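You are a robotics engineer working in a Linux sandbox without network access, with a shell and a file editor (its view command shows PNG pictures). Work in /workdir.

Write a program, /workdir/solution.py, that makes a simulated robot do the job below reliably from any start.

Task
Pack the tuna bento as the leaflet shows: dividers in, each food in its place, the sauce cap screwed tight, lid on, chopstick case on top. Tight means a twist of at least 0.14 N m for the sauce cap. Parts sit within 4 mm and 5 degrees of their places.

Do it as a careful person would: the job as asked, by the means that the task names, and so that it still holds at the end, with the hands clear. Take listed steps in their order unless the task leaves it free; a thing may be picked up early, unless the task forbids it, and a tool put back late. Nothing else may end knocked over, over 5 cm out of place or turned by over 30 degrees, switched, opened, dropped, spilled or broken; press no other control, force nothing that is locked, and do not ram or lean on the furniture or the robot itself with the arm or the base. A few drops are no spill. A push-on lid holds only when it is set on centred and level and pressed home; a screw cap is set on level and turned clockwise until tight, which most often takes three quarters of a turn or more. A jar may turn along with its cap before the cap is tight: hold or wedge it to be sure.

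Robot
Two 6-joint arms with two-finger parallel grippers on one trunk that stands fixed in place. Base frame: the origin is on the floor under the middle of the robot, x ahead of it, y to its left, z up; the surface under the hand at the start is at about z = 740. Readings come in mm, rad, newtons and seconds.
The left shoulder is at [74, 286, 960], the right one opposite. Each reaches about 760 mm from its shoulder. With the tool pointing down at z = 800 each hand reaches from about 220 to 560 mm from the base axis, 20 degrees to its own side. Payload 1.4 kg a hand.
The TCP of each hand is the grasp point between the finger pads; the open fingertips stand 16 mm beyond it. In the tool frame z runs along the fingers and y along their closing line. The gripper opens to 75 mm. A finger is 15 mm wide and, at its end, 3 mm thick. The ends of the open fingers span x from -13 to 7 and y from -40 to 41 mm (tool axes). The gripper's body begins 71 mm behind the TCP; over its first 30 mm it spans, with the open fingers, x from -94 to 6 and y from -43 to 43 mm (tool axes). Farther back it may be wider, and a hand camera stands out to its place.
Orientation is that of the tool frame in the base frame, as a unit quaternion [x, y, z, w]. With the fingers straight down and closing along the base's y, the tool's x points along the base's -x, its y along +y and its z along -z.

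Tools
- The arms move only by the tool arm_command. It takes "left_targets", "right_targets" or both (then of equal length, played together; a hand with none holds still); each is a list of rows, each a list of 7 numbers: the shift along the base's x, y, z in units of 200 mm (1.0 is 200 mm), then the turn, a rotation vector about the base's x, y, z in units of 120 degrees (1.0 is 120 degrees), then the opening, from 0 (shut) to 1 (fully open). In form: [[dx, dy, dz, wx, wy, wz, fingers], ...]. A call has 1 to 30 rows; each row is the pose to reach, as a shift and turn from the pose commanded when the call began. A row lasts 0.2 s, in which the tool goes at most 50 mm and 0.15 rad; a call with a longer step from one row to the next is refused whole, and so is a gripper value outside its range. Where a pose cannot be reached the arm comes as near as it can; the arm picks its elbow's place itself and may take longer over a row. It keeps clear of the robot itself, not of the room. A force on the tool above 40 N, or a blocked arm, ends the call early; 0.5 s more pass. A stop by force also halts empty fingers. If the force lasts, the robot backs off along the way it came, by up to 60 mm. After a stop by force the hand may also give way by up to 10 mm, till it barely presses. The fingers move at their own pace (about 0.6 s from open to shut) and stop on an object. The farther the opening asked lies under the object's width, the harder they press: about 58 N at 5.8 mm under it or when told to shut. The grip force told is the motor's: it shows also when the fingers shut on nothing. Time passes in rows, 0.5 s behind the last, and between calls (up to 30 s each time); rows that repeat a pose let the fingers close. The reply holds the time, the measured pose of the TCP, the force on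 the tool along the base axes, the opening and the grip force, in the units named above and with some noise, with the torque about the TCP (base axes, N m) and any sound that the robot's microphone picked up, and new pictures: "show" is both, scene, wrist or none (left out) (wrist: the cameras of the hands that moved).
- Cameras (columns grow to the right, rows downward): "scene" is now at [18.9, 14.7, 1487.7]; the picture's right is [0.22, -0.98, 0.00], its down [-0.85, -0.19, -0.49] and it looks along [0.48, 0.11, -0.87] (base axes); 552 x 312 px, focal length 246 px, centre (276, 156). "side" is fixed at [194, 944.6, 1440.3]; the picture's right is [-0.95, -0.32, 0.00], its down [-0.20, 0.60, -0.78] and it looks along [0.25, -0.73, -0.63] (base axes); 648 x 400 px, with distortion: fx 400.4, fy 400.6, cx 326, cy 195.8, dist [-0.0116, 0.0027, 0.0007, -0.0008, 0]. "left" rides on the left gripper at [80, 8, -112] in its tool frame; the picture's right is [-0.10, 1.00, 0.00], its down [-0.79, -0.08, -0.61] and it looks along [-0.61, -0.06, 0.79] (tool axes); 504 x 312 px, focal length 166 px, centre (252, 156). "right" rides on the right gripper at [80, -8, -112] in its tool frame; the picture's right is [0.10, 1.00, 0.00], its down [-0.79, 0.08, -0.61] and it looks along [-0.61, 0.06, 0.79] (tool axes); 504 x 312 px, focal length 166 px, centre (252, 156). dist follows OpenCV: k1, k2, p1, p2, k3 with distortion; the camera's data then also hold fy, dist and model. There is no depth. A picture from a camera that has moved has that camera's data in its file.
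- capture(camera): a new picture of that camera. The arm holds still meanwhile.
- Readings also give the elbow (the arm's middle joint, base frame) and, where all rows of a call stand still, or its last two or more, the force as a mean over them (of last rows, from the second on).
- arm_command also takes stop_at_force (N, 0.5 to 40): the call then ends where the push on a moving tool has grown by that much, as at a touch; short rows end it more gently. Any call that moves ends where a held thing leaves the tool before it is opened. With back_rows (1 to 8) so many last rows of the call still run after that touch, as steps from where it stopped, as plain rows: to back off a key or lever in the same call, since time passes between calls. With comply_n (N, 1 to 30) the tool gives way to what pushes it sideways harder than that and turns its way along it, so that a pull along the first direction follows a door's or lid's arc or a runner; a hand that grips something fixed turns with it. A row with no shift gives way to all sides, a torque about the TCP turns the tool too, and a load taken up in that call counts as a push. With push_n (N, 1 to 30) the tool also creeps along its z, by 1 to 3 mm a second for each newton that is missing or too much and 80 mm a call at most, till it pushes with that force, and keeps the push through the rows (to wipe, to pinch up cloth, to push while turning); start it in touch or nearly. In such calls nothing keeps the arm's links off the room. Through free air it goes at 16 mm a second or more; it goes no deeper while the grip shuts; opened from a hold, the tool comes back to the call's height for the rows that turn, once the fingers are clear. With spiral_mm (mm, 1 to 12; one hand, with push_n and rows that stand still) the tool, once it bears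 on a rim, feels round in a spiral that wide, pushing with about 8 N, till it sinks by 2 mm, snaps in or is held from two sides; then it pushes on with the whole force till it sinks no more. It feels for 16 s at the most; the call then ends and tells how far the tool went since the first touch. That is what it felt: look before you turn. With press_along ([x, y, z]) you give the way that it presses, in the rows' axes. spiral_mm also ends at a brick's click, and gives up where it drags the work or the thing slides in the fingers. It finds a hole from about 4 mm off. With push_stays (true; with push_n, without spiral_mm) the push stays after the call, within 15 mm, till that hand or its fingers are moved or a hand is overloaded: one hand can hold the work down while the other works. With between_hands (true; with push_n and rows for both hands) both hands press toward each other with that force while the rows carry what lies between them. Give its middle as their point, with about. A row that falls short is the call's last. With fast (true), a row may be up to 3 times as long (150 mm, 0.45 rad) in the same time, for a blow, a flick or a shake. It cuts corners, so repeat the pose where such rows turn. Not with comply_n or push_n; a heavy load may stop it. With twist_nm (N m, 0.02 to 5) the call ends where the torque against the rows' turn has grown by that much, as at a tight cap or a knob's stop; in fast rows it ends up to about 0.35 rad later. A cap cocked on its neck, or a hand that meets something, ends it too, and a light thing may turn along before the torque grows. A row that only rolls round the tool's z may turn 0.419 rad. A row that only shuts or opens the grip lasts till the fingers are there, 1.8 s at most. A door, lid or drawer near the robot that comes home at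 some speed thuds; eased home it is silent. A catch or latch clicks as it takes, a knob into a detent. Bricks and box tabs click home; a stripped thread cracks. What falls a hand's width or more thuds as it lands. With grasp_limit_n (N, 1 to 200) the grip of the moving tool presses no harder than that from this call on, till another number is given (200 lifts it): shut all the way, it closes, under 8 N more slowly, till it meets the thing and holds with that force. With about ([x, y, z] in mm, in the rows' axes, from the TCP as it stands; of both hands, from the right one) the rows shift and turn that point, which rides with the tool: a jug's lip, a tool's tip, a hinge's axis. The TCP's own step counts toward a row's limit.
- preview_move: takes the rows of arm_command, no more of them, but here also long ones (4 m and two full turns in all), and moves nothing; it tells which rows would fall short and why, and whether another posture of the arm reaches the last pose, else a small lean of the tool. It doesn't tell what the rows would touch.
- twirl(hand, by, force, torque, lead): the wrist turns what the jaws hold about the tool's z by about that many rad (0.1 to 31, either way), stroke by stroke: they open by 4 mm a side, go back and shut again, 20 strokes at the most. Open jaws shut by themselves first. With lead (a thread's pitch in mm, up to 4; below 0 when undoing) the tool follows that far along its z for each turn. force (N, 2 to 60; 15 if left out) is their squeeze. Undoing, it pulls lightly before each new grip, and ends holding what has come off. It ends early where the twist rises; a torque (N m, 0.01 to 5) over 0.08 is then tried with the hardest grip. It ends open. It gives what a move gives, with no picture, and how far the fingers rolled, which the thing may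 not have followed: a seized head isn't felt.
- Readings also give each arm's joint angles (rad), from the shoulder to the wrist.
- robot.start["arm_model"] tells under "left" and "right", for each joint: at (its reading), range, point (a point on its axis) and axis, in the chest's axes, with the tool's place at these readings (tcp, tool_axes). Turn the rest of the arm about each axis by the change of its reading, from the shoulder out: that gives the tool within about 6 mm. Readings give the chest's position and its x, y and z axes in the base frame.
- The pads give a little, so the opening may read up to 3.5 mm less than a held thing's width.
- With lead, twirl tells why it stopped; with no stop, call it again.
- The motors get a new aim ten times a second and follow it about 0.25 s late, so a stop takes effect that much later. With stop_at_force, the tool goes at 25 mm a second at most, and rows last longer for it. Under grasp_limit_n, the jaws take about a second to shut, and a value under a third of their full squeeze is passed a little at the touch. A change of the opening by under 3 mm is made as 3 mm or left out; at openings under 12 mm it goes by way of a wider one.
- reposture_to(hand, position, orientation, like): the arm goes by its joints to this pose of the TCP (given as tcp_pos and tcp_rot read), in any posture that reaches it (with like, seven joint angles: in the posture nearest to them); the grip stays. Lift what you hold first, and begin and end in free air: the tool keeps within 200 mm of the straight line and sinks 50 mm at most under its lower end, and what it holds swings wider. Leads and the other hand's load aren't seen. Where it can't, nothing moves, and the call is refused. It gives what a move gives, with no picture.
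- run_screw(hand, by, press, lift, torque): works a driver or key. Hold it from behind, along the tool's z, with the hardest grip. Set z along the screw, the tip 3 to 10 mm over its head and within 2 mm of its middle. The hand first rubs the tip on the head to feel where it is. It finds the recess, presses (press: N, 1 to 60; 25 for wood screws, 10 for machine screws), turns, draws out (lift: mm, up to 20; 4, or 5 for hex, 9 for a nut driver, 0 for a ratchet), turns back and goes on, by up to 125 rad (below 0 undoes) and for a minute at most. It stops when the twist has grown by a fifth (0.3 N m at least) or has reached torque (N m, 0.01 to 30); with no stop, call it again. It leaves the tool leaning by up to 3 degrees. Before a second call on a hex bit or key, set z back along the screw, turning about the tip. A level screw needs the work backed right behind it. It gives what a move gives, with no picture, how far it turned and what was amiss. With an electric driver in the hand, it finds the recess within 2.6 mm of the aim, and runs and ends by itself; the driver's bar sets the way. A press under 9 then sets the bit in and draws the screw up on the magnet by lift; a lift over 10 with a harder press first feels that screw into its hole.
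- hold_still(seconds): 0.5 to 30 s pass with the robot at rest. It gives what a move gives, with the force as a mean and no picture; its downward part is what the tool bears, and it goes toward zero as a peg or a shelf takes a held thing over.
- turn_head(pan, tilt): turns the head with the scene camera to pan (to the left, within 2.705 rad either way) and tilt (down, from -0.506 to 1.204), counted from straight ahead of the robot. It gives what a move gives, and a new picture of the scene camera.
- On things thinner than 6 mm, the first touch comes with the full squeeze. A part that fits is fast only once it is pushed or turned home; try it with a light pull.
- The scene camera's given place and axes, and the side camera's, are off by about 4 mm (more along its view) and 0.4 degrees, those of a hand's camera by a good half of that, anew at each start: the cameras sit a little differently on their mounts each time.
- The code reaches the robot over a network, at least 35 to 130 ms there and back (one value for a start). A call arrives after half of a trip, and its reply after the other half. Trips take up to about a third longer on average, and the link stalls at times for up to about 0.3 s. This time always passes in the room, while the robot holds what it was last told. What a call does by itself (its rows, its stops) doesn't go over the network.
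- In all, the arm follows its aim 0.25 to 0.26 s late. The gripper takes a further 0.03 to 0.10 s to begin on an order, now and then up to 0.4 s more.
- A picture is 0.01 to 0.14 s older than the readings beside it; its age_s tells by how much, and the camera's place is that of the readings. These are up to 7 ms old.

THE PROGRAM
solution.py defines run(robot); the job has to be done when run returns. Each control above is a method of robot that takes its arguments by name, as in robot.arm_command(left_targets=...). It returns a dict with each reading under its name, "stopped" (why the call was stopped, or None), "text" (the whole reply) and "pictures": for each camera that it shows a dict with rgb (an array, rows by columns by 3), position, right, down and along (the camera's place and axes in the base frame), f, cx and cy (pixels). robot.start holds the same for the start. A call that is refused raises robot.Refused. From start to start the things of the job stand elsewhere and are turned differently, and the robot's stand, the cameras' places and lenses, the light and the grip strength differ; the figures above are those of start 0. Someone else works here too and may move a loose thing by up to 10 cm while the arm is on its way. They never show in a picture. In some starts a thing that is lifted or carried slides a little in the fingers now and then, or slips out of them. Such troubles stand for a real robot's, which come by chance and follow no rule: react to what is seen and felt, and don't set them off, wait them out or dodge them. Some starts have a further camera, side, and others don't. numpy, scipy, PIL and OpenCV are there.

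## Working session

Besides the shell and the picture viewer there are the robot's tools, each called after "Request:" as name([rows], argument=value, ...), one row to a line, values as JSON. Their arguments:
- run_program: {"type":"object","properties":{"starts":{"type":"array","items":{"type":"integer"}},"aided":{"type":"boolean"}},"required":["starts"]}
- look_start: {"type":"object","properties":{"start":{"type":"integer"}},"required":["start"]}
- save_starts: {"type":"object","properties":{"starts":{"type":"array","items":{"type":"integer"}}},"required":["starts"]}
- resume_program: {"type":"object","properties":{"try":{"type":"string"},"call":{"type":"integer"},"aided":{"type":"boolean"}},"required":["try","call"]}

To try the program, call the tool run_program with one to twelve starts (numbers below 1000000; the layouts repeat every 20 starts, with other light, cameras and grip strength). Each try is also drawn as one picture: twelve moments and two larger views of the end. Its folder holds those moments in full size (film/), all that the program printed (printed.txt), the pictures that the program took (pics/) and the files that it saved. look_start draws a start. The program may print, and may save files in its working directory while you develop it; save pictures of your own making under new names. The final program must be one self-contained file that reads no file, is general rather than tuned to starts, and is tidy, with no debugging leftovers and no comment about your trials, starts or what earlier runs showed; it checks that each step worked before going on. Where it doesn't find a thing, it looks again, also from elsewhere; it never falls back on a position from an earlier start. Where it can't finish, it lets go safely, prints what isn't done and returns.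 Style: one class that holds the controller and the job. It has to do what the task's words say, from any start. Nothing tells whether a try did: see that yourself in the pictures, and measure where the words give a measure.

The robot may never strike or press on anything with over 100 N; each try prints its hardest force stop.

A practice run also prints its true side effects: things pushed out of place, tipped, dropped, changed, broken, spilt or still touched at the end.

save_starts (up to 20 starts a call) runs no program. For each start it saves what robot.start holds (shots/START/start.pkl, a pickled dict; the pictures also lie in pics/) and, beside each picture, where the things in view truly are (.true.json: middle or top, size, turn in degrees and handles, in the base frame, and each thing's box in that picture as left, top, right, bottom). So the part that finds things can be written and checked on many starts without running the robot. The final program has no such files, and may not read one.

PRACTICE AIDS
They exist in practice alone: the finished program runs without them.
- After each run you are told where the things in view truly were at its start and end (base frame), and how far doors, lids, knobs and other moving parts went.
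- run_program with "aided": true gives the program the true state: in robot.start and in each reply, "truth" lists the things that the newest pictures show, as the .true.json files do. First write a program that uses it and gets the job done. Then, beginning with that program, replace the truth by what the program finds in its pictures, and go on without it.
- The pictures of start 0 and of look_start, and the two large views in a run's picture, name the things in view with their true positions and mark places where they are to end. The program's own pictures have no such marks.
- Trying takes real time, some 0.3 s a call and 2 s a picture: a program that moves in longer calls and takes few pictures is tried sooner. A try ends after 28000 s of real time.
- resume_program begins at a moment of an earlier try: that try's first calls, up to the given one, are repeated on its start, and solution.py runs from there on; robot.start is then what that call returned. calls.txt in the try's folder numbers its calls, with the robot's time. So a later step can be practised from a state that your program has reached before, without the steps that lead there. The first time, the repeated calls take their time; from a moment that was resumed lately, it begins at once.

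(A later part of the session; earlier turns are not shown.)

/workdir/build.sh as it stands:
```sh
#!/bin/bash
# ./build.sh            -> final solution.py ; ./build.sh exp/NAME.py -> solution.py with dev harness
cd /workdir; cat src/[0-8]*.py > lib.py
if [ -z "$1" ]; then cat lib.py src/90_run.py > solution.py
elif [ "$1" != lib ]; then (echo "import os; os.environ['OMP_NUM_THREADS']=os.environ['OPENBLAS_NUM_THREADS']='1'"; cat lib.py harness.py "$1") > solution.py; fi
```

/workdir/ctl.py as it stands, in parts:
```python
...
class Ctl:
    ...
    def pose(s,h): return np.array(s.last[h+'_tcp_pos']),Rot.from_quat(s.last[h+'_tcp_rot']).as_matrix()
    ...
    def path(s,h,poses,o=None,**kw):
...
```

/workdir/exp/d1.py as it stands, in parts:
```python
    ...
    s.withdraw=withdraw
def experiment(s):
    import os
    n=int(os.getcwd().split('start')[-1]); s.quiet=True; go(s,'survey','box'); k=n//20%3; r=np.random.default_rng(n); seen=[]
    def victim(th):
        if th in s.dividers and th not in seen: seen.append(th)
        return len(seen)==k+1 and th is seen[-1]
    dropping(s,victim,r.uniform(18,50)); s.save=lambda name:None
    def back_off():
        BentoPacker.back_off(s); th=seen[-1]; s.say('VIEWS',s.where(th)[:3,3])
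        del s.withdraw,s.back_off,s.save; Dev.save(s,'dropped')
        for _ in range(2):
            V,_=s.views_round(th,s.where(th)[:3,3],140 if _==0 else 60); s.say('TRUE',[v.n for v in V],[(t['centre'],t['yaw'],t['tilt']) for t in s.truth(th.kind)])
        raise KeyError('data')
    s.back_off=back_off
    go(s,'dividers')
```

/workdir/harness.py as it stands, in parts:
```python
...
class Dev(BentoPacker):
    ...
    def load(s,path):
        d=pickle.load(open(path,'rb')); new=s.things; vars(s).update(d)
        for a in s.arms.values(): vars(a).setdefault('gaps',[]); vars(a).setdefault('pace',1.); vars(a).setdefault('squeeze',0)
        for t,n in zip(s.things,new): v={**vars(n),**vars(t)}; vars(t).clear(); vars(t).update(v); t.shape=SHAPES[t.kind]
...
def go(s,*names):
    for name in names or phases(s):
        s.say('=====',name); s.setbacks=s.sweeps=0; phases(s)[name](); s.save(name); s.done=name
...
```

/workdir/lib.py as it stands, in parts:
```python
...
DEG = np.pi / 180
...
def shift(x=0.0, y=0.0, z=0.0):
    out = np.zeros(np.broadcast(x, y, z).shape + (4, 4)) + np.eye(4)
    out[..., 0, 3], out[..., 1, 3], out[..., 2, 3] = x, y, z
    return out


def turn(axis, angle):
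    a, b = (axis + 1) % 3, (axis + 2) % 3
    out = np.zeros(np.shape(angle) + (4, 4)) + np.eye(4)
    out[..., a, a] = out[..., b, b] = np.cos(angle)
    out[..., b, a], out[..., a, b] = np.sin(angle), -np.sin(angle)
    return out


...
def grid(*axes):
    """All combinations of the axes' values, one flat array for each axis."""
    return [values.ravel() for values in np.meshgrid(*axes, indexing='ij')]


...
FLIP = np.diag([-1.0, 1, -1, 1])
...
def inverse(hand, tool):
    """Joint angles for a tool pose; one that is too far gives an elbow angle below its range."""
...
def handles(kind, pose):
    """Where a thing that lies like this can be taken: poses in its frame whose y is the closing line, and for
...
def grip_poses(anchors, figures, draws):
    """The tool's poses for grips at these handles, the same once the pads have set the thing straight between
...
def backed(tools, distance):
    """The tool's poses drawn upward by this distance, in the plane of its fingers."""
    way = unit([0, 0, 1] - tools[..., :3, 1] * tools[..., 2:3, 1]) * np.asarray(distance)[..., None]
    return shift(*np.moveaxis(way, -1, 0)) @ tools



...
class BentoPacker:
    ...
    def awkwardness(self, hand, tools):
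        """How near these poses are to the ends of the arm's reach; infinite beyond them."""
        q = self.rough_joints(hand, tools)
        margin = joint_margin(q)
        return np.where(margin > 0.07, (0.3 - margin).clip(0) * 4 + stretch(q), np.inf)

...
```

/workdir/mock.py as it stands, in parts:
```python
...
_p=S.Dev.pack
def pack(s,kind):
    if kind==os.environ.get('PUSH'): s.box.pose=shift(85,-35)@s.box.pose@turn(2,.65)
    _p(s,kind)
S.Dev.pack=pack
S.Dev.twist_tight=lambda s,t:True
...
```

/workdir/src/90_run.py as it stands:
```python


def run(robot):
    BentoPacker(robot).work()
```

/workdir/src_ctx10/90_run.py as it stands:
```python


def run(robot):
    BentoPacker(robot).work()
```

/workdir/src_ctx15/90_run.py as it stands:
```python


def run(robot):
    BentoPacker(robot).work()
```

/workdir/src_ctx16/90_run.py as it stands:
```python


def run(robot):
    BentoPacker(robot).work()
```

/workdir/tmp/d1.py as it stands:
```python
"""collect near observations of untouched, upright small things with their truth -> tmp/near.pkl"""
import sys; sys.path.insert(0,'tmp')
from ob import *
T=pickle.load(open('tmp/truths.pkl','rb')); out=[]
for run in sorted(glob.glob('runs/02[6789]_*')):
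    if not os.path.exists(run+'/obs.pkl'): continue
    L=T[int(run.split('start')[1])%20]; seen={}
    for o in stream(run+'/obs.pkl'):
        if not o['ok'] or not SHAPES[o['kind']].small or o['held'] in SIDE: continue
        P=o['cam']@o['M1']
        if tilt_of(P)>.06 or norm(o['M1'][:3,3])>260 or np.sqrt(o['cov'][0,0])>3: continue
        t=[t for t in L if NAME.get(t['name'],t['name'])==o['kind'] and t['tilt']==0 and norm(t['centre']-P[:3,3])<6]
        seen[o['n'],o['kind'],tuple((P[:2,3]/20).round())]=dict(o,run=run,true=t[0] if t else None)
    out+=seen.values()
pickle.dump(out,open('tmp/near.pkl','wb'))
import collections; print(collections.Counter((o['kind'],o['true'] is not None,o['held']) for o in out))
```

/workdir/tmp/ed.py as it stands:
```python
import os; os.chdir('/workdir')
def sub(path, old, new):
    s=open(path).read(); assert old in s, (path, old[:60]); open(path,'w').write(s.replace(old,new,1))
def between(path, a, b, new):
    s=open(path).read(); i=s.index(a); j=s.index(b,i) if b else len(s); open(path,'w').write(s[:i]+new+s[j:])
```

```bash
cd /workdir && sed -n 70,90p mock.py | cut -c1-200; python - <<'E'
import sys; sys.path.insert(0,'tmp')
from ed import *
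sub('mock.py',"    _p(s,kind)\n","""    if os.environ.get('FLAT') and kind=='long divider':
        r=np.random.default_rng(s.robot._r.n); th=s.dividers[0]; th.pose=shift(r.uniform(18,25),r.uniform(-10,10),-14.5)@th.pose@turn(2,r.uniform(-.1,.1))@turn(0,np.pi/2*r.choice([-1,1]))
    if os.environ.get('FLAT') and kind=='short divider':
        r=np.random.default_rng(s.robot._r.n); th=s.dividers[1]; th.pose=shift(r.uniform(10,25),r.uniform(-10,10),-6)@th.pose@turn(2,r.uniform(-.1,.1))@turn(0,np.pi/2*r.choice([-1,1]))
    _p(s,kind)
""")
open('exp/d0.py','w').write("def experiment(s):\n    s.quiet=True; go(s,'survey','box','dividers')\n")
E
./build.sh exp/d0.py; FLAT=1 timeout 560 python mock.py 0 1 3 7 2>&1 | grep -v "height\|release\|grasp miss\|state saved" | cut -c1-170 | head -80
```

```text
        if t['tilt']==90 and th.kind=='rice ball': continue
        if t['tilt']==90 and th.kind=='tuna': th.pose=th.pose@turn(1,np.pi/2)
        elif t['tilt']: th.pose[:3,:3]=Rotation.from_rotvec(t['tilt']*DEG*np.cross([0,0,1],out)).as_matrix()@th.pose[:3,:3]
    for th in s.things:
        if th.kind=='rice ball' and s.beyond_board(th.pose[:3,3])>-14:
            a=th.pose[:3,0]@s.outward(th.pose[:3,3]); th.ambiguous=abs(a)>.45; th.pose=th.pose@turn(2,np.pi*(a<0)); th.lies=min(s.truth(th.kind),key=lambda t:norm(t['centre']-th.pose[:3,3]))['tilt']==
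    for h in SIDE: s.park(h)
S.Dev.survey=survey
if __name__=='__main__':
    for n in sys.argv[1:]:
        t0=time.time(); m=Mock(int(n)); print('== start',n); S.run(m); print(f'   sim {m.t:.0f} s, cpu {time.time()-t0:.0f} s')
== start 0
[0] t=0 ===== survey
[4] t=10 ===== box
[4] t=10 PICK lid left [427. 489. 761.] tilt 0 tool tilt 1 askew 0 open 53/33 cost 0.0/0.3 -> [410.6 610.  751. ] yaw 0 tilt 0
[20] t=32 PICK case left [478.5 269.2 758.7] tilt 1 tool tilt 0 askew 0 open 42/22 cost 0.1/0.1 -> [305.6 310.  759. ] yaw 90 tilt 0
[36] t=57 PICK box left [547.  22. 775.] tilt 0 tool tilt 15 askew 0 open 25/5 cost 0.3/0.3 -> [515.6 295.  777.5] yaw -90 tilt 0
[53] t=87 ===== dividers
[53] t=87 PICK long divider left [415.5  65.4 752.5] tilt 90 tool tilt 15 askew 0 open 54/34 cost 1.5/5.7 -> [440.6  -5.  752.5] yaw 75 tilt 90
[70] t=123 PICK long divider right [440.5  -5.  752.5] tilt 90 tool tilt 16 askew 0 open 54/34 cost 1.7/3.0 -> [440.5  -5.  752.5] yaw 75 tilt 90
Traceback (most recent call last):
  File "/workdir/solution.py", line 2789, in run
    try: experiment(s)
         ~~~~~~~~~~^^^
  File "/workdir/solution.py", line 2793, in experiment
    s.quiet=True; go(s,'survey','box','dividers')
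                  ~~^^^^^^^^^^^^^^^^^^^^^^^^^^^^^
  File "/workdir/solution.py", line 2776, in go
    s.say('=====',name); s.setbacks=s.sweeps=0; phases(s)[name](); s.save(name); s.done=name
                                                ~~~~~~~~~~~~~~~^^
  File "/workdir/solution.py", line 2770, in <lambda>
    def pack(*kinds): return lambda:[s.pack(k) for k in kinds]
                                     ~~~~~~^^^
  File "/workdir/mock.py", line 52, in pack
    _p(s,kind)
    ~~^^^^^^^^
  File "/workdir/solution.py", line 2623, in pack
    self.attempt(f'placing the {kind}', self.fill)
    ~~~~~~~~~~~~^^^^^^^^^^^^^^^^^^^^^^^^^^^^^^^^^^
  File "/workdir/solution.py", line 2597, in attempt
    if step(*arguments):
       ~~~~^^^^^^^^^^^^
  File "/workdir/solution.py", line 2587, in fill
    goal = self.fetch(thing) if thing and not self.sits(thing) else None
           ~~~~~~~~~~^^^^^^^
  File "/workdir/solution.py", line 2560, in fetch
    return self.raise_fallen(thing)
           ~~~~~~~~~~~~~~~~~^^^^^^^
  File "/workdir/solution.py", line 2445, in raise_fallen
    return self.hand_over(divider)
           ~~~~~~~~~~~~~~^^^^^^^^^
  File "/workdir/solution.py", line 2457, in hand_over
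    self.reach('right', spot @ inv(divider.pose))
    ~~~~~~~~~~^^^^^^^^^^^^^^^^^^^^^^^^^^^^^^^^^^^
  File "/workdir/solution.py", line 1891, in reach
    if not self.travel(hand, self.joints_for(hand, tool), opening):
           ~~~~~~~~~~~^^^^^^^^^^^^^^^^^^^^^^^^^^^^^^^^^^^^^^^^^^^^
  File "/workdir/solution.py", line 1588, in travel
    if self.follow(hand, self.sweep(hand, way, pace), opening):
       ~~~~~~~~~~~^^^^^^^^^^^^^^^^^^^^^^^^^^^^^^^^^^^^^^^^^^^^
  File "/workdir/solution.py", line 1017, in follow
    return self.play(hand, commands + commands[-1:] * rest, opening, **options)
           ~~~~~~~~~^^^^^^^^^^^^^^^^^^^^^^^^^^^^^^^^^^^^^^^^^^^^^^^^^^^^^^^^^^^
  File "/workdir/solution.py", line 987, in play
    reply = self.take_readings(self.robot.arm_command(**{hand + '_targets': rows.tolist()}, **options))
                               ~~~~~~~~~~~~~~~~~~~~~~^^^^^^^^^^^^^^^^^^^^^^^^^^^^^^^^^^^^^^^^^^^^^^^^^
  File "/workdir/solution.py", line 2676, in call
    try: r=getattr(s._r,name)(**kw)
           ~~~~~~~~~~~~~~~~~~^^^^^^
  File "/workdir/mock.py", line 27, in arm_command
    assert joint_margin(q)>-.03,('out of reach',h,q)
           ^^^^^^^^^^^^^^^^^^^^
AssertionError: ('out of reach', 'right', array([-0. ,  0.4,  2.7, -1.5,  1.3, -1.6]))

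[82] t=148 done box AssertionError: ('out of reach', 'right', array([-0. ,  0.4,  2.7, -1.5,  1.3, -1.6])) real 24 cpu 25
   sim 155 s, cpu 24 s
== start 1
[0] t=0 ===== survey
[4] t=9 ===== box
[4] t=9 PICK box left [482. 255. 777.] tilt 0 tool tilt 0 askew 0 open 25/5 cost 0.0/0.0 -> [465.6 305.  777.5] yaw 90 tilt 0
[21] t=35 ===== dividers
[21] t=35 PICK long divider left [364.6 179.  752.5] tilt 90 tool tilt 25 askew 0 open 54/34 cost 1.5/2.7 -> [405.6  20.  752.5] yaw 45 tilt 90
[37] t=64 PICK long divider right [405.5  20.  752.5] tilt 90 tool tilt 8 askew 0 open 54/34 cost 1.6/3.0 -> [405.5  20.  752.5] yaw 45 tilt 90
Traceback (most recent call last):
  File "/workdir/solution.py", line 2789, in run
    try: experiment(s)
         ~~~~~~~~~~^^^
  File "/workdir/solution.py", line 2793, in experiment
    s.quiet=True; go(s,'survey','box','dividers')
                  ~~^^^^^^^^^^^^^^^^^^^^^^^^^^^^^
  File "/workdir/solution.py", line 2776, in go
```

```bash
cd /workdir && cat > tmp/h1.py <<'E'
import sys,pickle; sys.path.insert(0,'/workdir')
from lib import *
s=BentoPacker(SimpleNamespace(start=pickle.load(open('shots/0/start.pkl','rb'))))
x,y,z,yaw,roll=grid(np.arange(240,541,30),np.arange(-180,301,30),[885,930],np.arange(36)*np.pi/18,[-.7,-.35,0,.35,.7])
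spots=shift(x,y,z)@turn(2,yaw)@turn(0,roll)
for sgn in(1,-1):
  for pitch in(-25,0,25):
    P=turn(0,sgn*np.pi/2); a,f=handles('short divider',P); G=grip_poses(a,f,np.c_[np.full(6,pitch*DEG),np.zeros((6,4))])[0][4]
    L=shift(-24,0,13)@FLIP
    cl=sum(s.awkwardness('left',backed(spots@L,up)) for up in(0,110)); cr=s.awkwardness('right',spots@G)+s.awkwardness('right',spots@G@shift(z=-70)); c=cl+cr+abs(roll)
    for k in np.argsort(c)[:2]: print(sgn,pitch,x[k],y[k],z[k],round(yaw[k]/DEG),roll[k],cl[k].round(2),cr[k].round(2),inverse('right',spots[k]@G).round(2),np.isfinite(c).sum(),(c<1.5).sum())
E
./build.sh lib; python tmp/h1.py
```

```text
1 -25 240 -180 885 0 -0.7 0.0 inf [ 0.91  1.65  1.41  2.77 -0.86 -2.22] 0 0
1 -25 240 -180 885 0 -0.35 0.0 inf [ 0.97  1.45  1.36  2.5  -0.98 -1.93] 0 0
1 0 240 -180 885 0 -0.7 0.0 inf [ 0.74  1.75  0.99  2.86 -0.6  -2.19] 0 0
1 0 240 -180 885 0 -0.35 0.0 inf [ 0.8   1.58  0.96  2.64 -0.72 -1.89] 0 0
1 25 240 -180 885 0 -0.7 0.0 inf [ 0.58  1.9   0.47  3.02 -0.35 -2.18] 0 0
1 25 240 -180 885 0 -0.35 0.0 inf [ 0.63  1.78  0.44  2.85 -0.45 -1.88] 0 0
-1 -25 240 30 885 20 -0.35 0.0 0.0 [ 0.59  0.41  2.46 -0.83  0.81 -1.07] 2400 2003
-1 -25 300 90 885 10 -0.35 0.0 0.0 [ 0.65  0.55  2.24 -0.83  0.6  -1.19] 2400 2003
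-1 0 240 60 885 0 -0.35 0.0 0.0 [ 0.59  0.46  2.32 -0.63  0.9  -1.1 ] 1165 988
-1 0 240 90 885 10 -0.35 0.0 0.0 [ 0.66  0.59  2.06 -0.41  0.98 -0.99] 1165 988
-1 25 330 -30 885 340 -0.7 0.0 0.0 [ 0.25  0.65  1.64  0.78  0.95 -0.43] 320 185
-1 25 240 -30 930 340 -0.7 0.0 0.0 [ 0.32  0.26  2.03  0.68  0.94 -0.55] 320 185
```

```bash
cd /workdir && ls && wc -l src/*.py && cat build.sh && cat exp/j1.py && cat exp/d1.py
```

```text
__pycache__
build.sh
ctl.py
dev.py
exp
geo.py
harness.py
kin.py
lg.sh
lib.py
mk.sh
mock.py
mont.py
pics
runs
sb.sh
shots
solution.py
src
src_ctx10
src_ctx11
src_ctx12
src_ctx13
src_ctx14
src_ctx15
src_ctx16
src_ctx4
src_ctx5
src_ctx6
src_ctx7
src_ctx8
src_ctx9
start0
summ.py
tmp
up.py
    75 src/00_head.py
   106 src/05_arm.py
   161 src/10_shapes.py
   290 src/15_vision.py
    55 src/16_room.py
   106 src/17_match.py
    95 src/18_grips.py
   174 src/20_class.py
   173 src/25_track.py
   282 src/27_find.py
   137 src/30_plan.py
   387 src/35_hands.py
   621 src/40_job.py
     4 src/90_run.py
  2666 total
#!/bin/bash
# ./build.sh            -> final solution.py ; ./build.sh exp/NAME.py -> solution.py with dev harness
cd /workdir; cat src/[0-8]*.py > lib.py
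if [ -z "$1" ]; then cat lib.py src/90_run.py > solution.py
elif [ "$1" != lib ]; then (echo "import os; os.environ['OMP_NUM_THREADS']=os.environ['OPENBLAS_NUM_THREADS']='1'"; cat lib.py harness.py "$1") > solution.py; fi
def experiment(s):
    s.quiet=True; go(s,*resume(s))
def dropping(s,victim,height):
    "lets the thing go once, this far into the lift"
    old=s.withdraw; state={'n':0}
    def withdraw(hand,distance=HOVER):
        th=s.held(hand)
        if th is not None and not state['n'] and victim(th):
            state['n']=1; w=s.arms[hand].width; s.slide(hand,backed(s.tool(hand),height),rest=0); s.say('DROP',th.kind,height)
            hold=s.arms[hand].hold; s.arms[hand].hold=0
            s.follow(hand,s.joints_for(hand,straight(s.tool(hand),backed(s.tool(hand),25),8)),w+7); s.fingers(hand,0); s.arms[hand].hold=hold
            s.say('TRUE',[(t['centre'],t['yaw'],t['tilt']) for t in s.truth(th.kind)]); s.check_hold(hand)
        return old(hand,distance)
    s.withdraw=withdraw
def experiment(s):
    import os
    n=int(os.getcwd().split('start')[-1]); s.quiet=True; go(s,'survey','box'); k=n//20%3; r=np.random.default_rng(n); seen=[]
    def victim(th):
        if th in s.dividers and th not in seen: seen.append(th)
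        return len(seen)==k+1 and th is seen[-1]
    dropping(s,victim,r.uniform(18,50)); s.save=lambda name:None
    def back_off():
        BentoPacker.back_off(s); th=seen[-1]; s.say('VIEWS',s.where(th)[:3,3])
        del s.withdraw,s.back_off,s.save; Dev.save(s,'dropped')
        for _ in range(2):
            V,_=s.views_round(th,s.where(th)[:3,3],140 if _==0 else 60); s.say('TRUE',[v.n for v in V],[(t['centre'],t['yaw'],t['tilt']) for t in s.truth(th.kind)])
        raise KeyError('data')
    s.back_off=back_off
    go(s,'dividers')
```

```bash
cd /workdir && cat src/40_job.py
```

```text
    # ------------------------------------------------------------ putting things in their places

    def sits(self, thing):
        return thing.seated and not thing.doubtful

    def misfit(self, thing):
        """How far a thing in the box is from its place: sideways, in height, and by tilt or turn in degrees."""
        off = inv(thing.place) @ thing.pose
        turned = abs(wrap(yaw_of(off), thing.shape.period)) if thing.shape.period else 0
        return np.array([norm(off[:2, 3]), abs(off[2, 3]), max(tilt_of(off), turned) / DEG])

    def overhead(self, thing):
        """The tool's pose that has the camera straight over the thing, and shows it and most of the box."""
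        heading, pitch, height = grid(np.arange(24) * np.pi / 12, [0.15, 0.35], [222, 250])
        tools = (shift(*self.where(thing)[:2, 3], BOARD_Z + height + 20 * (thing is self.case))
                 @ turn(2, heading) @ turn(1, pitch) @ FLIP @ shift(*-CAMERA_MOUNT['left'][:3, 3]))
        rim = carry(self.where(self.box), corner_points(self.box.shape, 20))
        shows = in_sight('left', tools, rim[rim[:, 2] > BOARD_Z + 30]).mean(1)
        if thing is self.case:
            shows += 2 * in_sight('left', tools, carry(self.where(thing), corner_points(thing.shape, 60))).all(1)
        way = abs(self.rough_joints('left', tools) - self.arms['left'].q) @ [1, 1, 1, 1, 1, 0.3]
        costs = self.awkwardness('left', tools) + 0.4 * way - 3 * shows
        return tools[np.argmin(costs + (15 - self.clearance(tools, self.bulk('left', 75))).clip(0))]

    def inspect(self, things):
        """Looks straight down on each of these things in the box, and judges whether it is in its place.

        One that was found there before is judged a little more mildly.
        """
        for thing in things:
            self.reach('left', self.overhead(thing), 75)
            view = self.look('left', [self.box])
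            self.check_dividers(view)
            flat = self.where(self.box) @ shift(*thing.pose[:2, 3], thing.place[2, 3]) @ turn(2, yaw_of(thing.pose))
            seen, contrast = centre_on(view, thing.shape, inv(self.camera(view)) @ flat)
            if contrast > 0.115 and thing.kind not in ('pot', 'case'):
                self.assume(thing, self.camera(view) @ seen, self.spread(thing, flat, 0.4, 0.3, 0.005, 0.012), 'box')
            else:
                self.loosen(thing, 2, 2.5 if thing is self.case else 0.3, 0.01, 1.5 / thing.shape.half.max())
                thing.doubtful = thing.tumbled = not self.confirm(view, thing)
            limits = [6, 3, 6] if thing.kind == 'pot' else [3.3, 5.5, 3.9] if thing.seated else [2.8, 5.5, 3.2]
            thing.seated = (self.misfit(thing) < limits).all()

    def check_dividers(self, view):
        """Only their joints hold the short dividers, so a push may swivel them."""
        for divider in self.dividers[1:] * (self.box.kind == 'divided box'):
            angle = swivel(view, inv(self.camera(view)) @ self.where(self.box) @ divider.place)
            if abs(angle) > 3.5 * DEG and divider.tries < 3:
                divider.pose, divider.seated = divider.place @ turn(2, angle), False

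    def square_up(self, divider):
        """Takes a swivelled divider by the top of one end and turns it back, then checks on what stands beside it."""
        self.unload('left')
        grips = turn(2, np.array([0, np.pi])) @ shift(-62, 0, 27) @ FLIP
        tools = self.where(self.box) @ np.array([[divider.pose], [divider.place]]) @ grips
        room = self.clearance(tools, hand_points(20), [divider])
        grip = grips[np.argmin((self.awkwardness('left', tools) + 0.3 * (6 - room).clip(0)).sum(0))]
        at = lambda pose, up: self.where(self.box) @ shift(z=up) @ pose @ grip
        divider.tries += 1
        self.reach('left', at(divider.pose, HOVER), 20)
        self.look('left', [self.box])
        for up in (16, 0):
            self.approach('left', at(divider.pose, up), 30)
            self.aim('left', lambda: at(divider.pose, up), [self.box], FINE * 1.3)
        self.fingers('left', 0, grasp_limit_n=15)
        self.approach('left', at(divider.place, 0), 10)
        self.aim('left', lambda: at(divider.place, 0), [self.box])
        self.fingers('left', 16)
        self.withdraw('left')
        divider.pose, divider.seated = divider.place, True
        self.inspect([thing for thing in self.packed if thing.shape.small and self.sits(thing)])

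    def leeway(self, thing, goal, reach, heights):
        """The goal, shifted along the box by up to this much to where the thing has most room on its way down."""
        steps = np.linspace(-reach, reach, 17)
        poses = self.where(self.box) @ shift(steps, 0, np.array(heights)[:, None]) @ goal
        room = distances(carry(poses, corner_points(thing.shape)), self.solids([thing], floor=False)).min((0, 2))
        return shift(steps[np.argmax(np.minimum(room, 9) - 0.1 * abs(steps))]) @ goal

    def come_over(self, thing, goal, up, tolerance=FINE):
        """Brings the load to this height over its goal in the box, and aims it there."""
        self.reach('left', self.over('left', goal, 'box', max(up + 10, 62)))
        view = self.look_at_load('left', [self.box])
        self.look_round(view, (self.where(self.box) @ goal)[:3, 3], [thing])
        self.approach('left', self.over('left', goal, 'box', up))
        self.aim('left', lambda: self.over('left', goal, 'box', up), [self.box, thing], tolerance)

    def lay_in(self, thing, goal):
        """Sets a food, a cup or the pot on the floor of the box.  One that touches down early has slid in the fingers."""
        self.come_over(thing, self.leeway(thing, goal, 8, [8, 25, 42]), 40, FINE * [1, 1, 2, 1.5, 1.5, 1])
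        self.approach('left', self.over('left', self.leeway(thing, goal, 8, [8, 25]), 'box', 9), 35)
        goal = self.leeway(thing, goal, 0.8, [8])
        self.look('left', others=[self.box])
        height = lambda: (self.where(thing) - self.where(self.box) @ goal)[2, 3]
        if height() < 14:
            self.settle('left', self.over('left', goal, 'box', 9), FINE * [1.3, 1.3, 3, 2, 2, 2], 3)
            self.approach('left', self.over('left', goal, 'box', 2.5), 20)
        if height() > 12:
            thing.pose = inv(self.tool('left')) @ shift(z=-9) @ self.where(thing)
            self.withdraw('left')
            self.stand(thing)
            raise RuntimeError(f'the {thing.kind} does not get down to its place')
        up = height() if height() > 6 else 2.5
        self.aim('left', lambda: self.over('left', goal, 'box', up), [self.box], FINE * [0.9, 0.9, 1.5, 1.3, 1.3, 1])
        self.release('left', goal, 'box', 2)
        self.inspect([thing] + [other for other in self.packed if other.shape.small and self.sits(other)
                                and norm((other.place - thing.place)[:2, 3]) < 45])

    def offsets(self, thing, goal):
        """How far each corner of the load is from where it would be at the goal, along the goal's axes."""
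        self.look_at_load('left', [self.box])
        corners = corner_points(thing.shape)
        return carry(inv(self.where(self.box) @ goal) @ self.where(thing), corners) - corners

    def work_in(self, divider, goal, up):
        """Lowers the divider to this height over its goal, or pushes it home if that is below 0.
        Where it catches on a rib, both its ends are wiggled under a light push."""
        self.approach('left', self.over('left', goal, 'box', up), 25)
        for width in (4, 7, 10, None):
            top = self.offsets(divider, goal)[:, 2].max()
            if top < max(up + 5, 3.5):
                return
            if width is None:
                raise RuntimeError(f'the {divider.kind} does not go in')
            along, one, other = width * np.sin(np.outer([2, 1, 1.5], np.linspace(0, 4 * np.pi, 37)))
            poses = goal @ shift(along / 3, (one + other) / 2) @ turn(2, (one - other) / (2 * divider.shape.half[0]))
            self.follow('left', self.joints_for('left', self.over('left', poses, 'box', top - 9)))
            self.loosen(self.box, 1.5, 0, 0, 0.015)
            self.approach('left', self.over('left', goal, 'box', up), 25)

    def slot_in(self, divider, goal):
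        if self.obscure(divider, 'left'):
            self.reach('left', shift(z=30) @ self.arms['left'].lifted)
            self.look_at_load('left')
        self.come_over(divider, goal, 52)
        self.approach('left', self.over('left', goal, 'box', 38), 25)
        self.aim('left', lambda: self.over('left', goal, 'box', 38), [self.box], FINE * [0.8, 0.6, 1, 1, 0.6, 0.4])
        for up in (20, 6, -16):
            self.work_in(divider, goal, up)
        self.approach('left', self.over('left', goal, 'box', 0), 25)
        if abs(self.offsets(divider, goal)[:, 1]).max() > 4.5:
            raise RuntimeError(f'the {divider.kind} stands beside its slot')
        self.release('left', goal, 'box', 1)
        self.assume(divider, self.where(self.box) @ goal, np.diag(FINE**2) / 4, 'box')
        divider.seated = True
        if all(each.seated for each in self.dividers):
            self.box.kind, self.box.shape = 'divided box', SHAPES['divided box']

    def press_on(self, lid, goal):
        """The lid hides the rim and fits closely: one corner is hooked in first and draws the box into line."""
        corner, hinge = np.array([118.6, 83.1, -5]), unit(np.array([-118.6, 83.1, 0]))

        def hooked(tilt, along, up):
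            pose = goal @ shift(*corner + [along, along, 0]) @ twist(np.r_[0, 0, 0, tilt * hinge]) @ shift(*-corner)
            return self.over('left', pose, 'box', up)

        self.reach('left', self.over('left', goal @ shift(-80 * np.sign(lid.pose[0, 0])), 'box', 62))
        self.look_at_load('left', [self.box])
        self.come_over(lid, goal, 55, FINE * 2)
        self.approach('left', hooked(0.07, -3, 14))
        self.settle('left', hooked(0.07, -3, 14), FINE * [0.8, 0.8, 1, 0.5, 0.4, 0.4])
        for step in ((0.07, -3, -1), (0.07, 4, -1), (0, 4, -2), (0, 0, -6)):
            self.approach('left', hooked(*step), 15)
        self.play('left', [self.arms['left'].command] * 25, push_n=28, press_along=[0, 0, -1])
        self.regain_command('left')
        if (inv(self.where(self.box) @ goal) @ self.where(lid))[2, 3] > 2.5:
            raise RuntimeError('the lid does not go home')
        self.release('left', goal, 'box', 1)
        for thing in self.things:
            if thing.holder == 'box':
                thing.pose, thing.holder, thing.ignored = None, None, True
        self.box.kind, self.box.shape, self.packed = 'closed box', SHAPES['closed box'], []
        self.loosen(self.box, 3, 0, 0, 0.02)
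        self.look('left', [self.box])

    def lay_on(self, case, goal):
        """One long edge of the case goes in between the rails first, and leans on one of them while the rest follows."""
        def rolled(angle, aside, up):
            pose = goal @ shift(0, side * (11 + aside), -9) @ turn(0, -side * angle) @ shift(0, -side * 11, 9)
            return self.over('left', pose, 'box', up)

        side = np.sign((inv(self.where(self.box) @ goal) @ [60, 300, 960, 1])[1])
        self.come_over(case, goal, 26, FINE * 2)
        self.approach('left', rolled(0.25, -3.5, 17), 30)
        self.aim('left', lambda: rolled(0.25, -3.5, 17), [self.box], FINE * [1, 1.2, 1.2, 1.5, 0.7, 0.7], 2)
        for step in ((0.25, -3.5, 6.5), (0.25, 3, 6.5), (0, 3, 5), (0, 0, 1)):
            self.approach('left', rolled(*step), 15)
        self.release('left', goal, 'box', 1.5)
        self.inspect([case])

    # ------------------------------------------------------------ the sauce cap

    def stroke(self, goal):
        """The cap's poses, clockwise, through the longest turn that the wrist can make at this goal."""
        goals = shift(*goal[:3, 3]) @ turn(2, np.arange(0, 2 * np.pi, 0.1))
        tools = self.over('left', goals, 'box', 0)
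        costs, roll = self.awkwardness('left', tools), inverse('left', tools)[:, 5]
        easy = [k for k in np.argsort(-roll) if costs[k] < max(1.6, costs.min() + 1)]
        arc = max(np.split(easy, np.flatnonzero(np.diff(roll[easy]) < -0.3) + 1), key=len)
        if len(arc) < 8:
            raise RuntimeError('the wrist cannot turn the cap there')
        return goals[arc]

    def sees_pot(self, goal):
        """Holds the cap over its goal, so that the camera looks past it, and tells whether the pot stands below."""
        self.reach('left', self.over('left', goal, 'box', 62) @ shift(x=-25))
        view = self.look_at_load('left', [self.box])
        for spread in (2, 7):
            self.loosen(self.pot, spread)
            if self.confirm(view, self.pot):
                return True
        return False

    def set_on(self, arc):
        """Hooks the cap's skirt over the neck on one side, draws the pot into line with it, and levels it.
        Returns a short piece of the arc that begins there."""
        def hooked(tilt, aside, up):
            pose = shift(*(self.pot.pose - arc[0])[:2, 3]) @ arc[first] @ heading
            return self.over('left', pose @ shift(0, side * aside) @ turn(0, -side * tilt) @ inv(heading), 'box', up)

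        heading = turn(2, yaw_of(inv(self.cap.pose) @ FLIP))
        first, side = grid(np.arange(max(len(arc) - 17, 1)), [-1, 1])
        tools = np.array([hooked(0.25, 5.5, 16), hooked(0.25, 5.5, 0), hooked(0, -5, -3)])
        hand = carry(tools, hand_points(self.arms['left'].width)[:, :3])
        room = distances(hand, self.solids([self.cap, self.pot])).min((0, 2))
        best = np.argmin(self.awkwardness('left', tools).max(0) + 0.4 * (9 - room).clip(0) + 0.01 * first)
        first, side = first[best], side[best]
        self.reach('left', self.over('left', arc[first], 'box', 45))
        self.approach('left', hooked(0.25, 5.5, 16))
        self.aim('left', lambda: hooked(0.25, 5.5, 9), [self.box], FINE * [1, 1, 1, 2, 2, 3])
        for step in ((0.25, 5.5, 0), (0.25, -1, 0), (0, -1, -5)):
            self.approach('left', hooked(*step), 15)
        return arc[first:first + 18]

    def turn_down(self, arc):
        """Turns what the left hand holds along the arc, pressing so that the pot doesn't turn along too soon."""
        self.approach('left', self.over('left', arc[0], 'box', -22), 40)
        self.follow('left', self.joints_for('left', self.over('left', arc, 'box', -22)))
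        self.approach('left', self.over('left', arc[-1], 'box', -3))
        self.withdraw('left', 65)

    def reshape_pot(self, kind):
        """The pot counts as one thing with its cap while that is on it."""
        pot = self.pot
        rise = shift(z=SHAPES[kind].half[2] - pot.shape.half[2])
        pot.kind, pot.shape, pot.place = kind, SHAPES[kind], pot.place @ rise

    def close_pot(self):
        """Fetches the cap and turns it onto the pot's thread.  It has caught once the pot comes up with it."""
        cap, pot = self.cap, self.pot
        cap.place = shift(z=19.3) @ pot.place
< truncated lines 252-350 >
...f way is not None:
                    best, bound = (way, up), way.cost + extra
        if best is not None:
            way, up = best
            unsure = thing.kind == 'tuna' and abs(upward()[2]) < 0.5
            self.pick(thing, way)
            ways = [self.plan(way.hand, thing, self.stands(thing, each)) for each in (up, upward())]
            self.set_down(way.hand, (ways[0] or ways[1] or way).goal)
            if unsure:
                thing.doubtful = thing.tumbled = True
        return best is not None

    def stage(self, thing):
        """Brings a small thing within easy reach, or else a neighbour that is in the hand's way."""
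        apart = lambda other: norm((self.where(other) - self.where(thing))[:3, 3])
        loose = [other for other in self.known([thing]) if other.shape.small and not other.seated and apart(other) < 80]
        if not any(self.stand(each) for each in [thing] + sorted(loose, key=apart)):
            thing.doubtful = thing.holder not in SIDE
            raise RuntimeError(f'no hand can take the {thing.kind}')

    def unload(self, hand):
        """Puts down what the hand holds at a free spot, or else where it was taken."""
        thing = self.held(hand)
        if thing is None or thing.shape.small and self.stand(thing):
            return
        way = None
        if not (thing.shape.small or thing is self.box or hand == 'right' or fallen(thing.kind, self.where(thing))):
            poses, costs = self.sidings(thing, [])
            way = self.plan(hand, thing, either_way(poses, costs))
        self.set_down(hand, thing.origin if way is None else way.goal)

    def shove(self, thing, poses, costs):
        """Carries a large thing to one of these poses."""
        goals = either_way(poses, costs)
        way = self.plan('left', thing, goals, True)
        if way is None:
            thing.doubtful = thing.holder not in SIDE
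            raise RuntimeError(f'the {thing.kind} cannot be moved')
        self.pick(thing, way)
        self.set_down('left', (self.plan('left', thing, goals) or way).goal)

    def raise_fallen(self, divider):
        """A fallen divider can only be taken by its edges.  The right hand does that and hands it over, once the left
        one has brought it within its reach."""
        pose = self.where(divider)
        if divider.holder != 'right':
            way = self.plan('right', divider, lambda grip: (pose[None], 0), bound=3 + 3 * divider.tries)
            if way is None:
                divider.tries += 1
                poses, costs = self.sidings(divider, [])
                costs = 3 * costs + (norm(poses[:, :2, 3] - [60, -300], axis=1) - 470).clip(0) / 15
                return self.shove(divider, poses @ shift(z=-14.5) @ turn(0, np.pi / 2 * np.sign(pose[2, 1])), costs)
            self.pick(divider, way)
        return self.hand_over(divider)

    def hand_over(self, divider):
        """The right hand holds the divider out upright, and the left one takes it from above by its other half."""
        anchors, figures = handles(divider.kind, np.eye(4))
        pose = min(grip_poses(anchors, figures, np.zeros((len(anchors), 5)))[0],
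                   key=lambda pose: (pose @ CAMERA_MOUNT['left'])[0, 3] * inv(divider.pose)[0, 3])
        x, y, yaw = grid(np.arange(300, 481, 30), np.arange(-120, 121, 30), np.arange(36) * np.pi / 18)
        spots = shift(x, y, BOARD_Z + 135) @ turn(2, yaw)
        costs = sum(self.awkwardness('left', shift(z=up) @ spots @ pose) for up in (0, 110))
        costs += 2 * self.awkwardness('right', spots @ inv(divider.pose))
        spot = spots[np.argmin(costs + 2 * self.in_box(carry(spots, corner_points(divider.shape, 60))).any(1))]
        self.reach('right', spot @ inv(divider.pose))
        self.reach('left', shift(z=110) @ spot @ pose, 25)
        self.loosen(divider, 2, 2, 0.02, 0.02)
        try:
            self.take(divider, SimpleNamespace(hand='left', grip=SimpleNamespace(pose=pose, held=pose, width=5, opening=25)))
        except RuntimeError:
            self.withdraw('left', 90)
            raise
        self.fingers('right', 55)
        self.slide('right', self.tool('right') @ shift(z=-90))
        self.arms['left'].lifted = self.tool('left')

    def place_box(self):
        """One step towards having the box where the left hand reaches all of it; True once it is there."""
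        self.unload('left')
        self.clear_doubts([self.box, self.lid, self.case])
        poses = self.flat_poses(self.box, np.arange(-150, 360, 15))
        poses = np.r_[[self.where(self.box)], poses[norm(poses[:, :2, 3] - [60, 300], axis=1) < 490]]
        points, movable = self.footprint(self.box, poses), [self.lid, self.case]
        room = distances(points, self.solids([self.box] + movable, floor=False)).min(1)
        in_way = np.array([distances(points, [(self.where(thing), thing.shape.half, 0)]).min(1) < 10 for thing in movable])
        costs = self.box_costs(poses) + (self.beyond_board(points).max(1) + 5).clip(0) / 12
        costs[0], in_way[:, 0] = costs[0] - 1.2, False
        costs[1:] += (np.where(room > 22, (35 - room).clip(0) / 15, np.inf) + [1.0, 0.6] @ in_way)[1:]
        options = []
        for k in np.argsort(costs)[:25]:
            if all(costs[k] < option[0] for option in options):
                extra, taken = self.clearing(poses[k], [thing for thing, hit in zip(movable, in_way[:, k]) if hit])
                options.append((costs[k] + 0.4 * extra, k, taken))
        _, best, taken = min(options, key=lambda option: option[0])
        if len(taken) > 1:
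            thing, _ = taken.pop(1)
            self.shove(thing, *self.sidings(thing, taken))
        elif best:
            good = (costs < costs[best] + 0.5) & ~in_way.any(0) & (np.arange(len(poses)) > 0)
            self.shove(self.box, poses[good], 3 * (costs[good] - costs[best]))
        self.box_cost = self.box_costs(poses[best][None])[0]
        return not best

    def drag_box(self):
        """Slides the box with its contents back into easier reach, if there is a free way."""
        box, start = self.box, self.where(self.box)
        x, y, yaw = grid(np.arange(-120, 121, 15), np.arange(-120, 121, 15), np.arange(-4, 5) * 0.2)
        on_way = lambda share, k: shift(share * x[k], share * y[k]) @ start @ turn(2, share * yaw[k])
        poses, solids = on_way(1, slice(None)), self.solids([box], floor=False)
        costs = self.box_costs(poses) + (self.beyond_board(self.footprint(box, poses)).max(1) + 5).clip(0) / 12
        costs += 0.004 * np.hypot(x, y) + 0.5 * abs(yaw)
        now = self.box_costs(start[None])[0]
        some = np.flatnonzero(costs < now - 0.5)
        needed = min(distances(self.footprint(box, start), solids).min() - 1, 12)
        for share in (1, 0.75, 0.5, 0.25):
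            some = some[distances(self.footprint(box, on_way(share, some)), solids).min(1) > needed]
        way = self.plan('left', box, lambda grip: (poses[some], 3 * costs[some]), True) if len(some) else None
        if way is not None:
            self.take(box, way)
            self.slide('left', self.over('left', way.goal, None, 1), 30)
            self.leave('left', way.goal)
        self.box_cost = self.box_costs(self.where(box)[None])[0]

    def face_fan(self):
        """Turns the box's frame so that its front is the wall with the gold fan."""
        x, z = grid(np.r_[-12:13:4, -60:-39:4, 40:61:4], np.arange(-2, 11, 3))
        towards = np.sign((inv(self.box.pose) @ [60, 300, 0, 1])[1])
        points = carry(self.box.pose, np.c_[x, np.full(len(x), 88.5 * towards), z])
        tools, shows = self.outlooks('left', points, (810, 930), 30000)
        eyes = (tools @ CAMERA_MOUNT['left'])[:, :3, 3]
        rays = eyes - points.mean(0)
        worth = shows.all(1) * towards * (rays @ self.box.pose[:3, 1]) / norm(rays, axis=1)**2
        for k in np.argsort(-worth)[:min(60, (worth > 0).sum())]:
            clear = self.clearance(tools[k], self.bulk('left', 75)) > 20
            if clear and not hidden(eyes[k], points, self.blocks(without=[self.box])).any():
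                self.reach('left', tools[k], 75)
                view = self.look('left', [self.box])
                pixels = project(view, carry(inv(self.camera(view)), points))
                if look_up(view, pixels)[1].mean() > 0.9:
                    gold = cv2.remap(view.colour, *pixels.T[:, None].astype(np.float32), cv2.INTER_LINEAR)[0, :, 1]
                    fan = np.median(gold[abs(x) < 20]) - np.median(gold[abs(x) > 20]) > 25
                    self.front = turn(2, np.pi * (fan == (towards > 0)))
                    return True
        return False

    # ------------------------------------------------------------ the job

    def clear_doubts(self, needed):
        """Finds the needed things, and then whatever else the hands might run into unawares."""
        for thing in needed:
            self.locate(thing)
        for thing in self.things:
            if not thing.ignored:
                with suppress(RuntimeError):
                    self.locate(thing)

    def fetch(self, thing):
        """Takes the thing with the left hand, fit for its place; or else brings it nearer and returns None."""
        for hand in SIDE:
            if self.held(hand) is not thing:
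                self.unload(hand)
        self.clear_doubts([self.box, thing])
        strayed = self.box.shape.lined and self.box_costs(self.where(self.box)[None])[0] > self.box_cost + 1.5
        if strayed and (thing.shape.small or thing.holder != 'left'):
            self.unload('left')
            return self.drag_box()
        if thing in self.dividers and (thing.holder == 'right' or fallen(thing.kind, self.where(thing))):
            return self.raise_fallen(thing)
        bound = (2.5 if thing is self.lid else 5) + 3 * max(thing.tries - thing.shape.small, 0)
        way = self.plan('left', thing, self.seats(thing), not thing.shape.small, bound)
        thing.tries += way is None
        if way is not None and not thing.ambiguous:
            self.pick(thing, way)
            thing.tries = 0
            return inv(self.where(self.box)) @ (self.plan('left', thing, self.seats(thing)) or way).goal
        if thing.shape.small:
            self.stage(thing)
        elif thing.holder == 'left' or thing not in self.dividers:
            self.shove(thing, *self.sidings(thing, []))
        else:
            thing.doubtful = thing.tumbled = thing.tries > 2
        return None

    def fill(self):
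        """One step for the first of the things packed so far that isn't in its place; True once they all are."""
        self.clear_doubts([self.box] + self.packed)
        thing = next((thing for thing in self.packed if not self.sits(thing)), None)
        if thing in self.dividers and self.box.kind == 'divided box':
            self.square_up(thing)
            return False
        loose = thing and thing.holder == 'box' and not thing.ambiguous and (thing.shape.small or thing is self.case)
        if loose and (self.misfit(thing) < [7, 4, 10]).all():
            self.unload('left')
            self.inspect([thing])
        goal = self.fetch(thing) if thing and not self.sits(thing) else None
        if goal is not None:
            fit = {'long divider': self.slot_in, 'short divider': self.slot_in, 'lid': self.press_on, 'case': self.lay_on}
            fit.get(thing.kind, self.lay_in)(thing, goal)
        return all(map(self.sits, self.packed))

    def attempt(self, name, step, *arguments):
        """Repeats a step until it reports success, backing off after each setback."""
        for _ in range(20):
            try:
                if step(*arguments):
                    return
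            except RuntimeError as setback:
                print(f'{name}: {setback}')
                self.back_off()
        raise RuntimeError(f'{name} did not succeed')

    def back_off(self):
        """Lifts the hands off the work.  A large thing may have swung in the fingers, so it is lifted further."""
        for hand in SIDE:
            thing = self.held(hand)
            large = thing is not None and not thing.shape.small
            if self.tool(hand)[2, 3] < BOARD_Z + 85 + 30 * large:
                with suppress(RuntimeError):
                    self.withdraw(hand, HOVER + 35 * large)
                if large:
                    self.cov[np.ix_(thing.rows, thing.rows)] += 16 * self.arms[hand].sliding

    def pack(self, kind):
        """Puts all things of a kind in their places, the nearest first."""
        for x, y, yaw in PLACES[kind]:
            free = [thing for thing in self.things if thing.kind == kind and thing.place is None]
            thing = max(free, key=lambda thing: -1e3 if thing.pose is None else self.where(thing)[1, 3] - self.where(thing)[0, 3])
            z = LID_Z if thing is self.lid else self.box_level() - BOARD_Z - 27.5 + thing.shape.half[2]
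            thing.place = self.front @ shift(x, y, z) @ turn(2, yaw * DEG)
            self.packed.append(thing)
            self.attempt(f'placing the {kind}', self.fill)

    def check_over(self):
        self.inspect([thing for thing in self.packed if thing.shape.small and self.sits(thing)])
        return self.fill()

    def steps(self):
        """The leaflet's steps, each with what it achieves."""
        def packing(*kinds):
            return lambda: [self.pack(kind) for kind in kinds]

        return [('finding the things', self.survey),
                ('setting the box ready', lambda: self.attempt('moving the box', self.place_box)),
                ('fitting the dividers', packing('long divider', 'short divider')),
                ('finding the front of the box', lambda: self.attempt('looking for the fan', self.face_fan)),
                ('filling the back row', packing('tuna', 'omelette', 'rice ball')),
                ('filling the front row', packing('ginger cup', 'bean cup', 'roll', 'pot')),
                ('screwing the cap tight', lambda: self.attempt('sealing the pot', self.seal_pot)),
                ('checking the filling', lambda: self.attempt('checking the filling', self.check_over)),
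                ('pressing the lid on', packing('lid')),
                ('laying the chopstick case on top', packing('case'))]

    def clear_hands(self):
        """Puts down whatever is held and takes both hands away from the work."""
        for hand in SIDE:
            with suppress(RuntimeError, self.robot.Refused):
                self.unload(hand)
            with suppress(RuntimeError, self.robot.Refused):
                self.back_off()
                self.travel(hand, PARKED[hand], 75)

    def work(self):
        steps = self.steps()
        try:
            while steps:
                steps[0][1]()
                steps.pop(0)
            print('The bento is packed.')
        except Exception as trouble:
            print(f'Giving up: {trouble}. Not done: ' + '; '.join(name for name, _ in steps) + '.')
        self.clear_hands()
```

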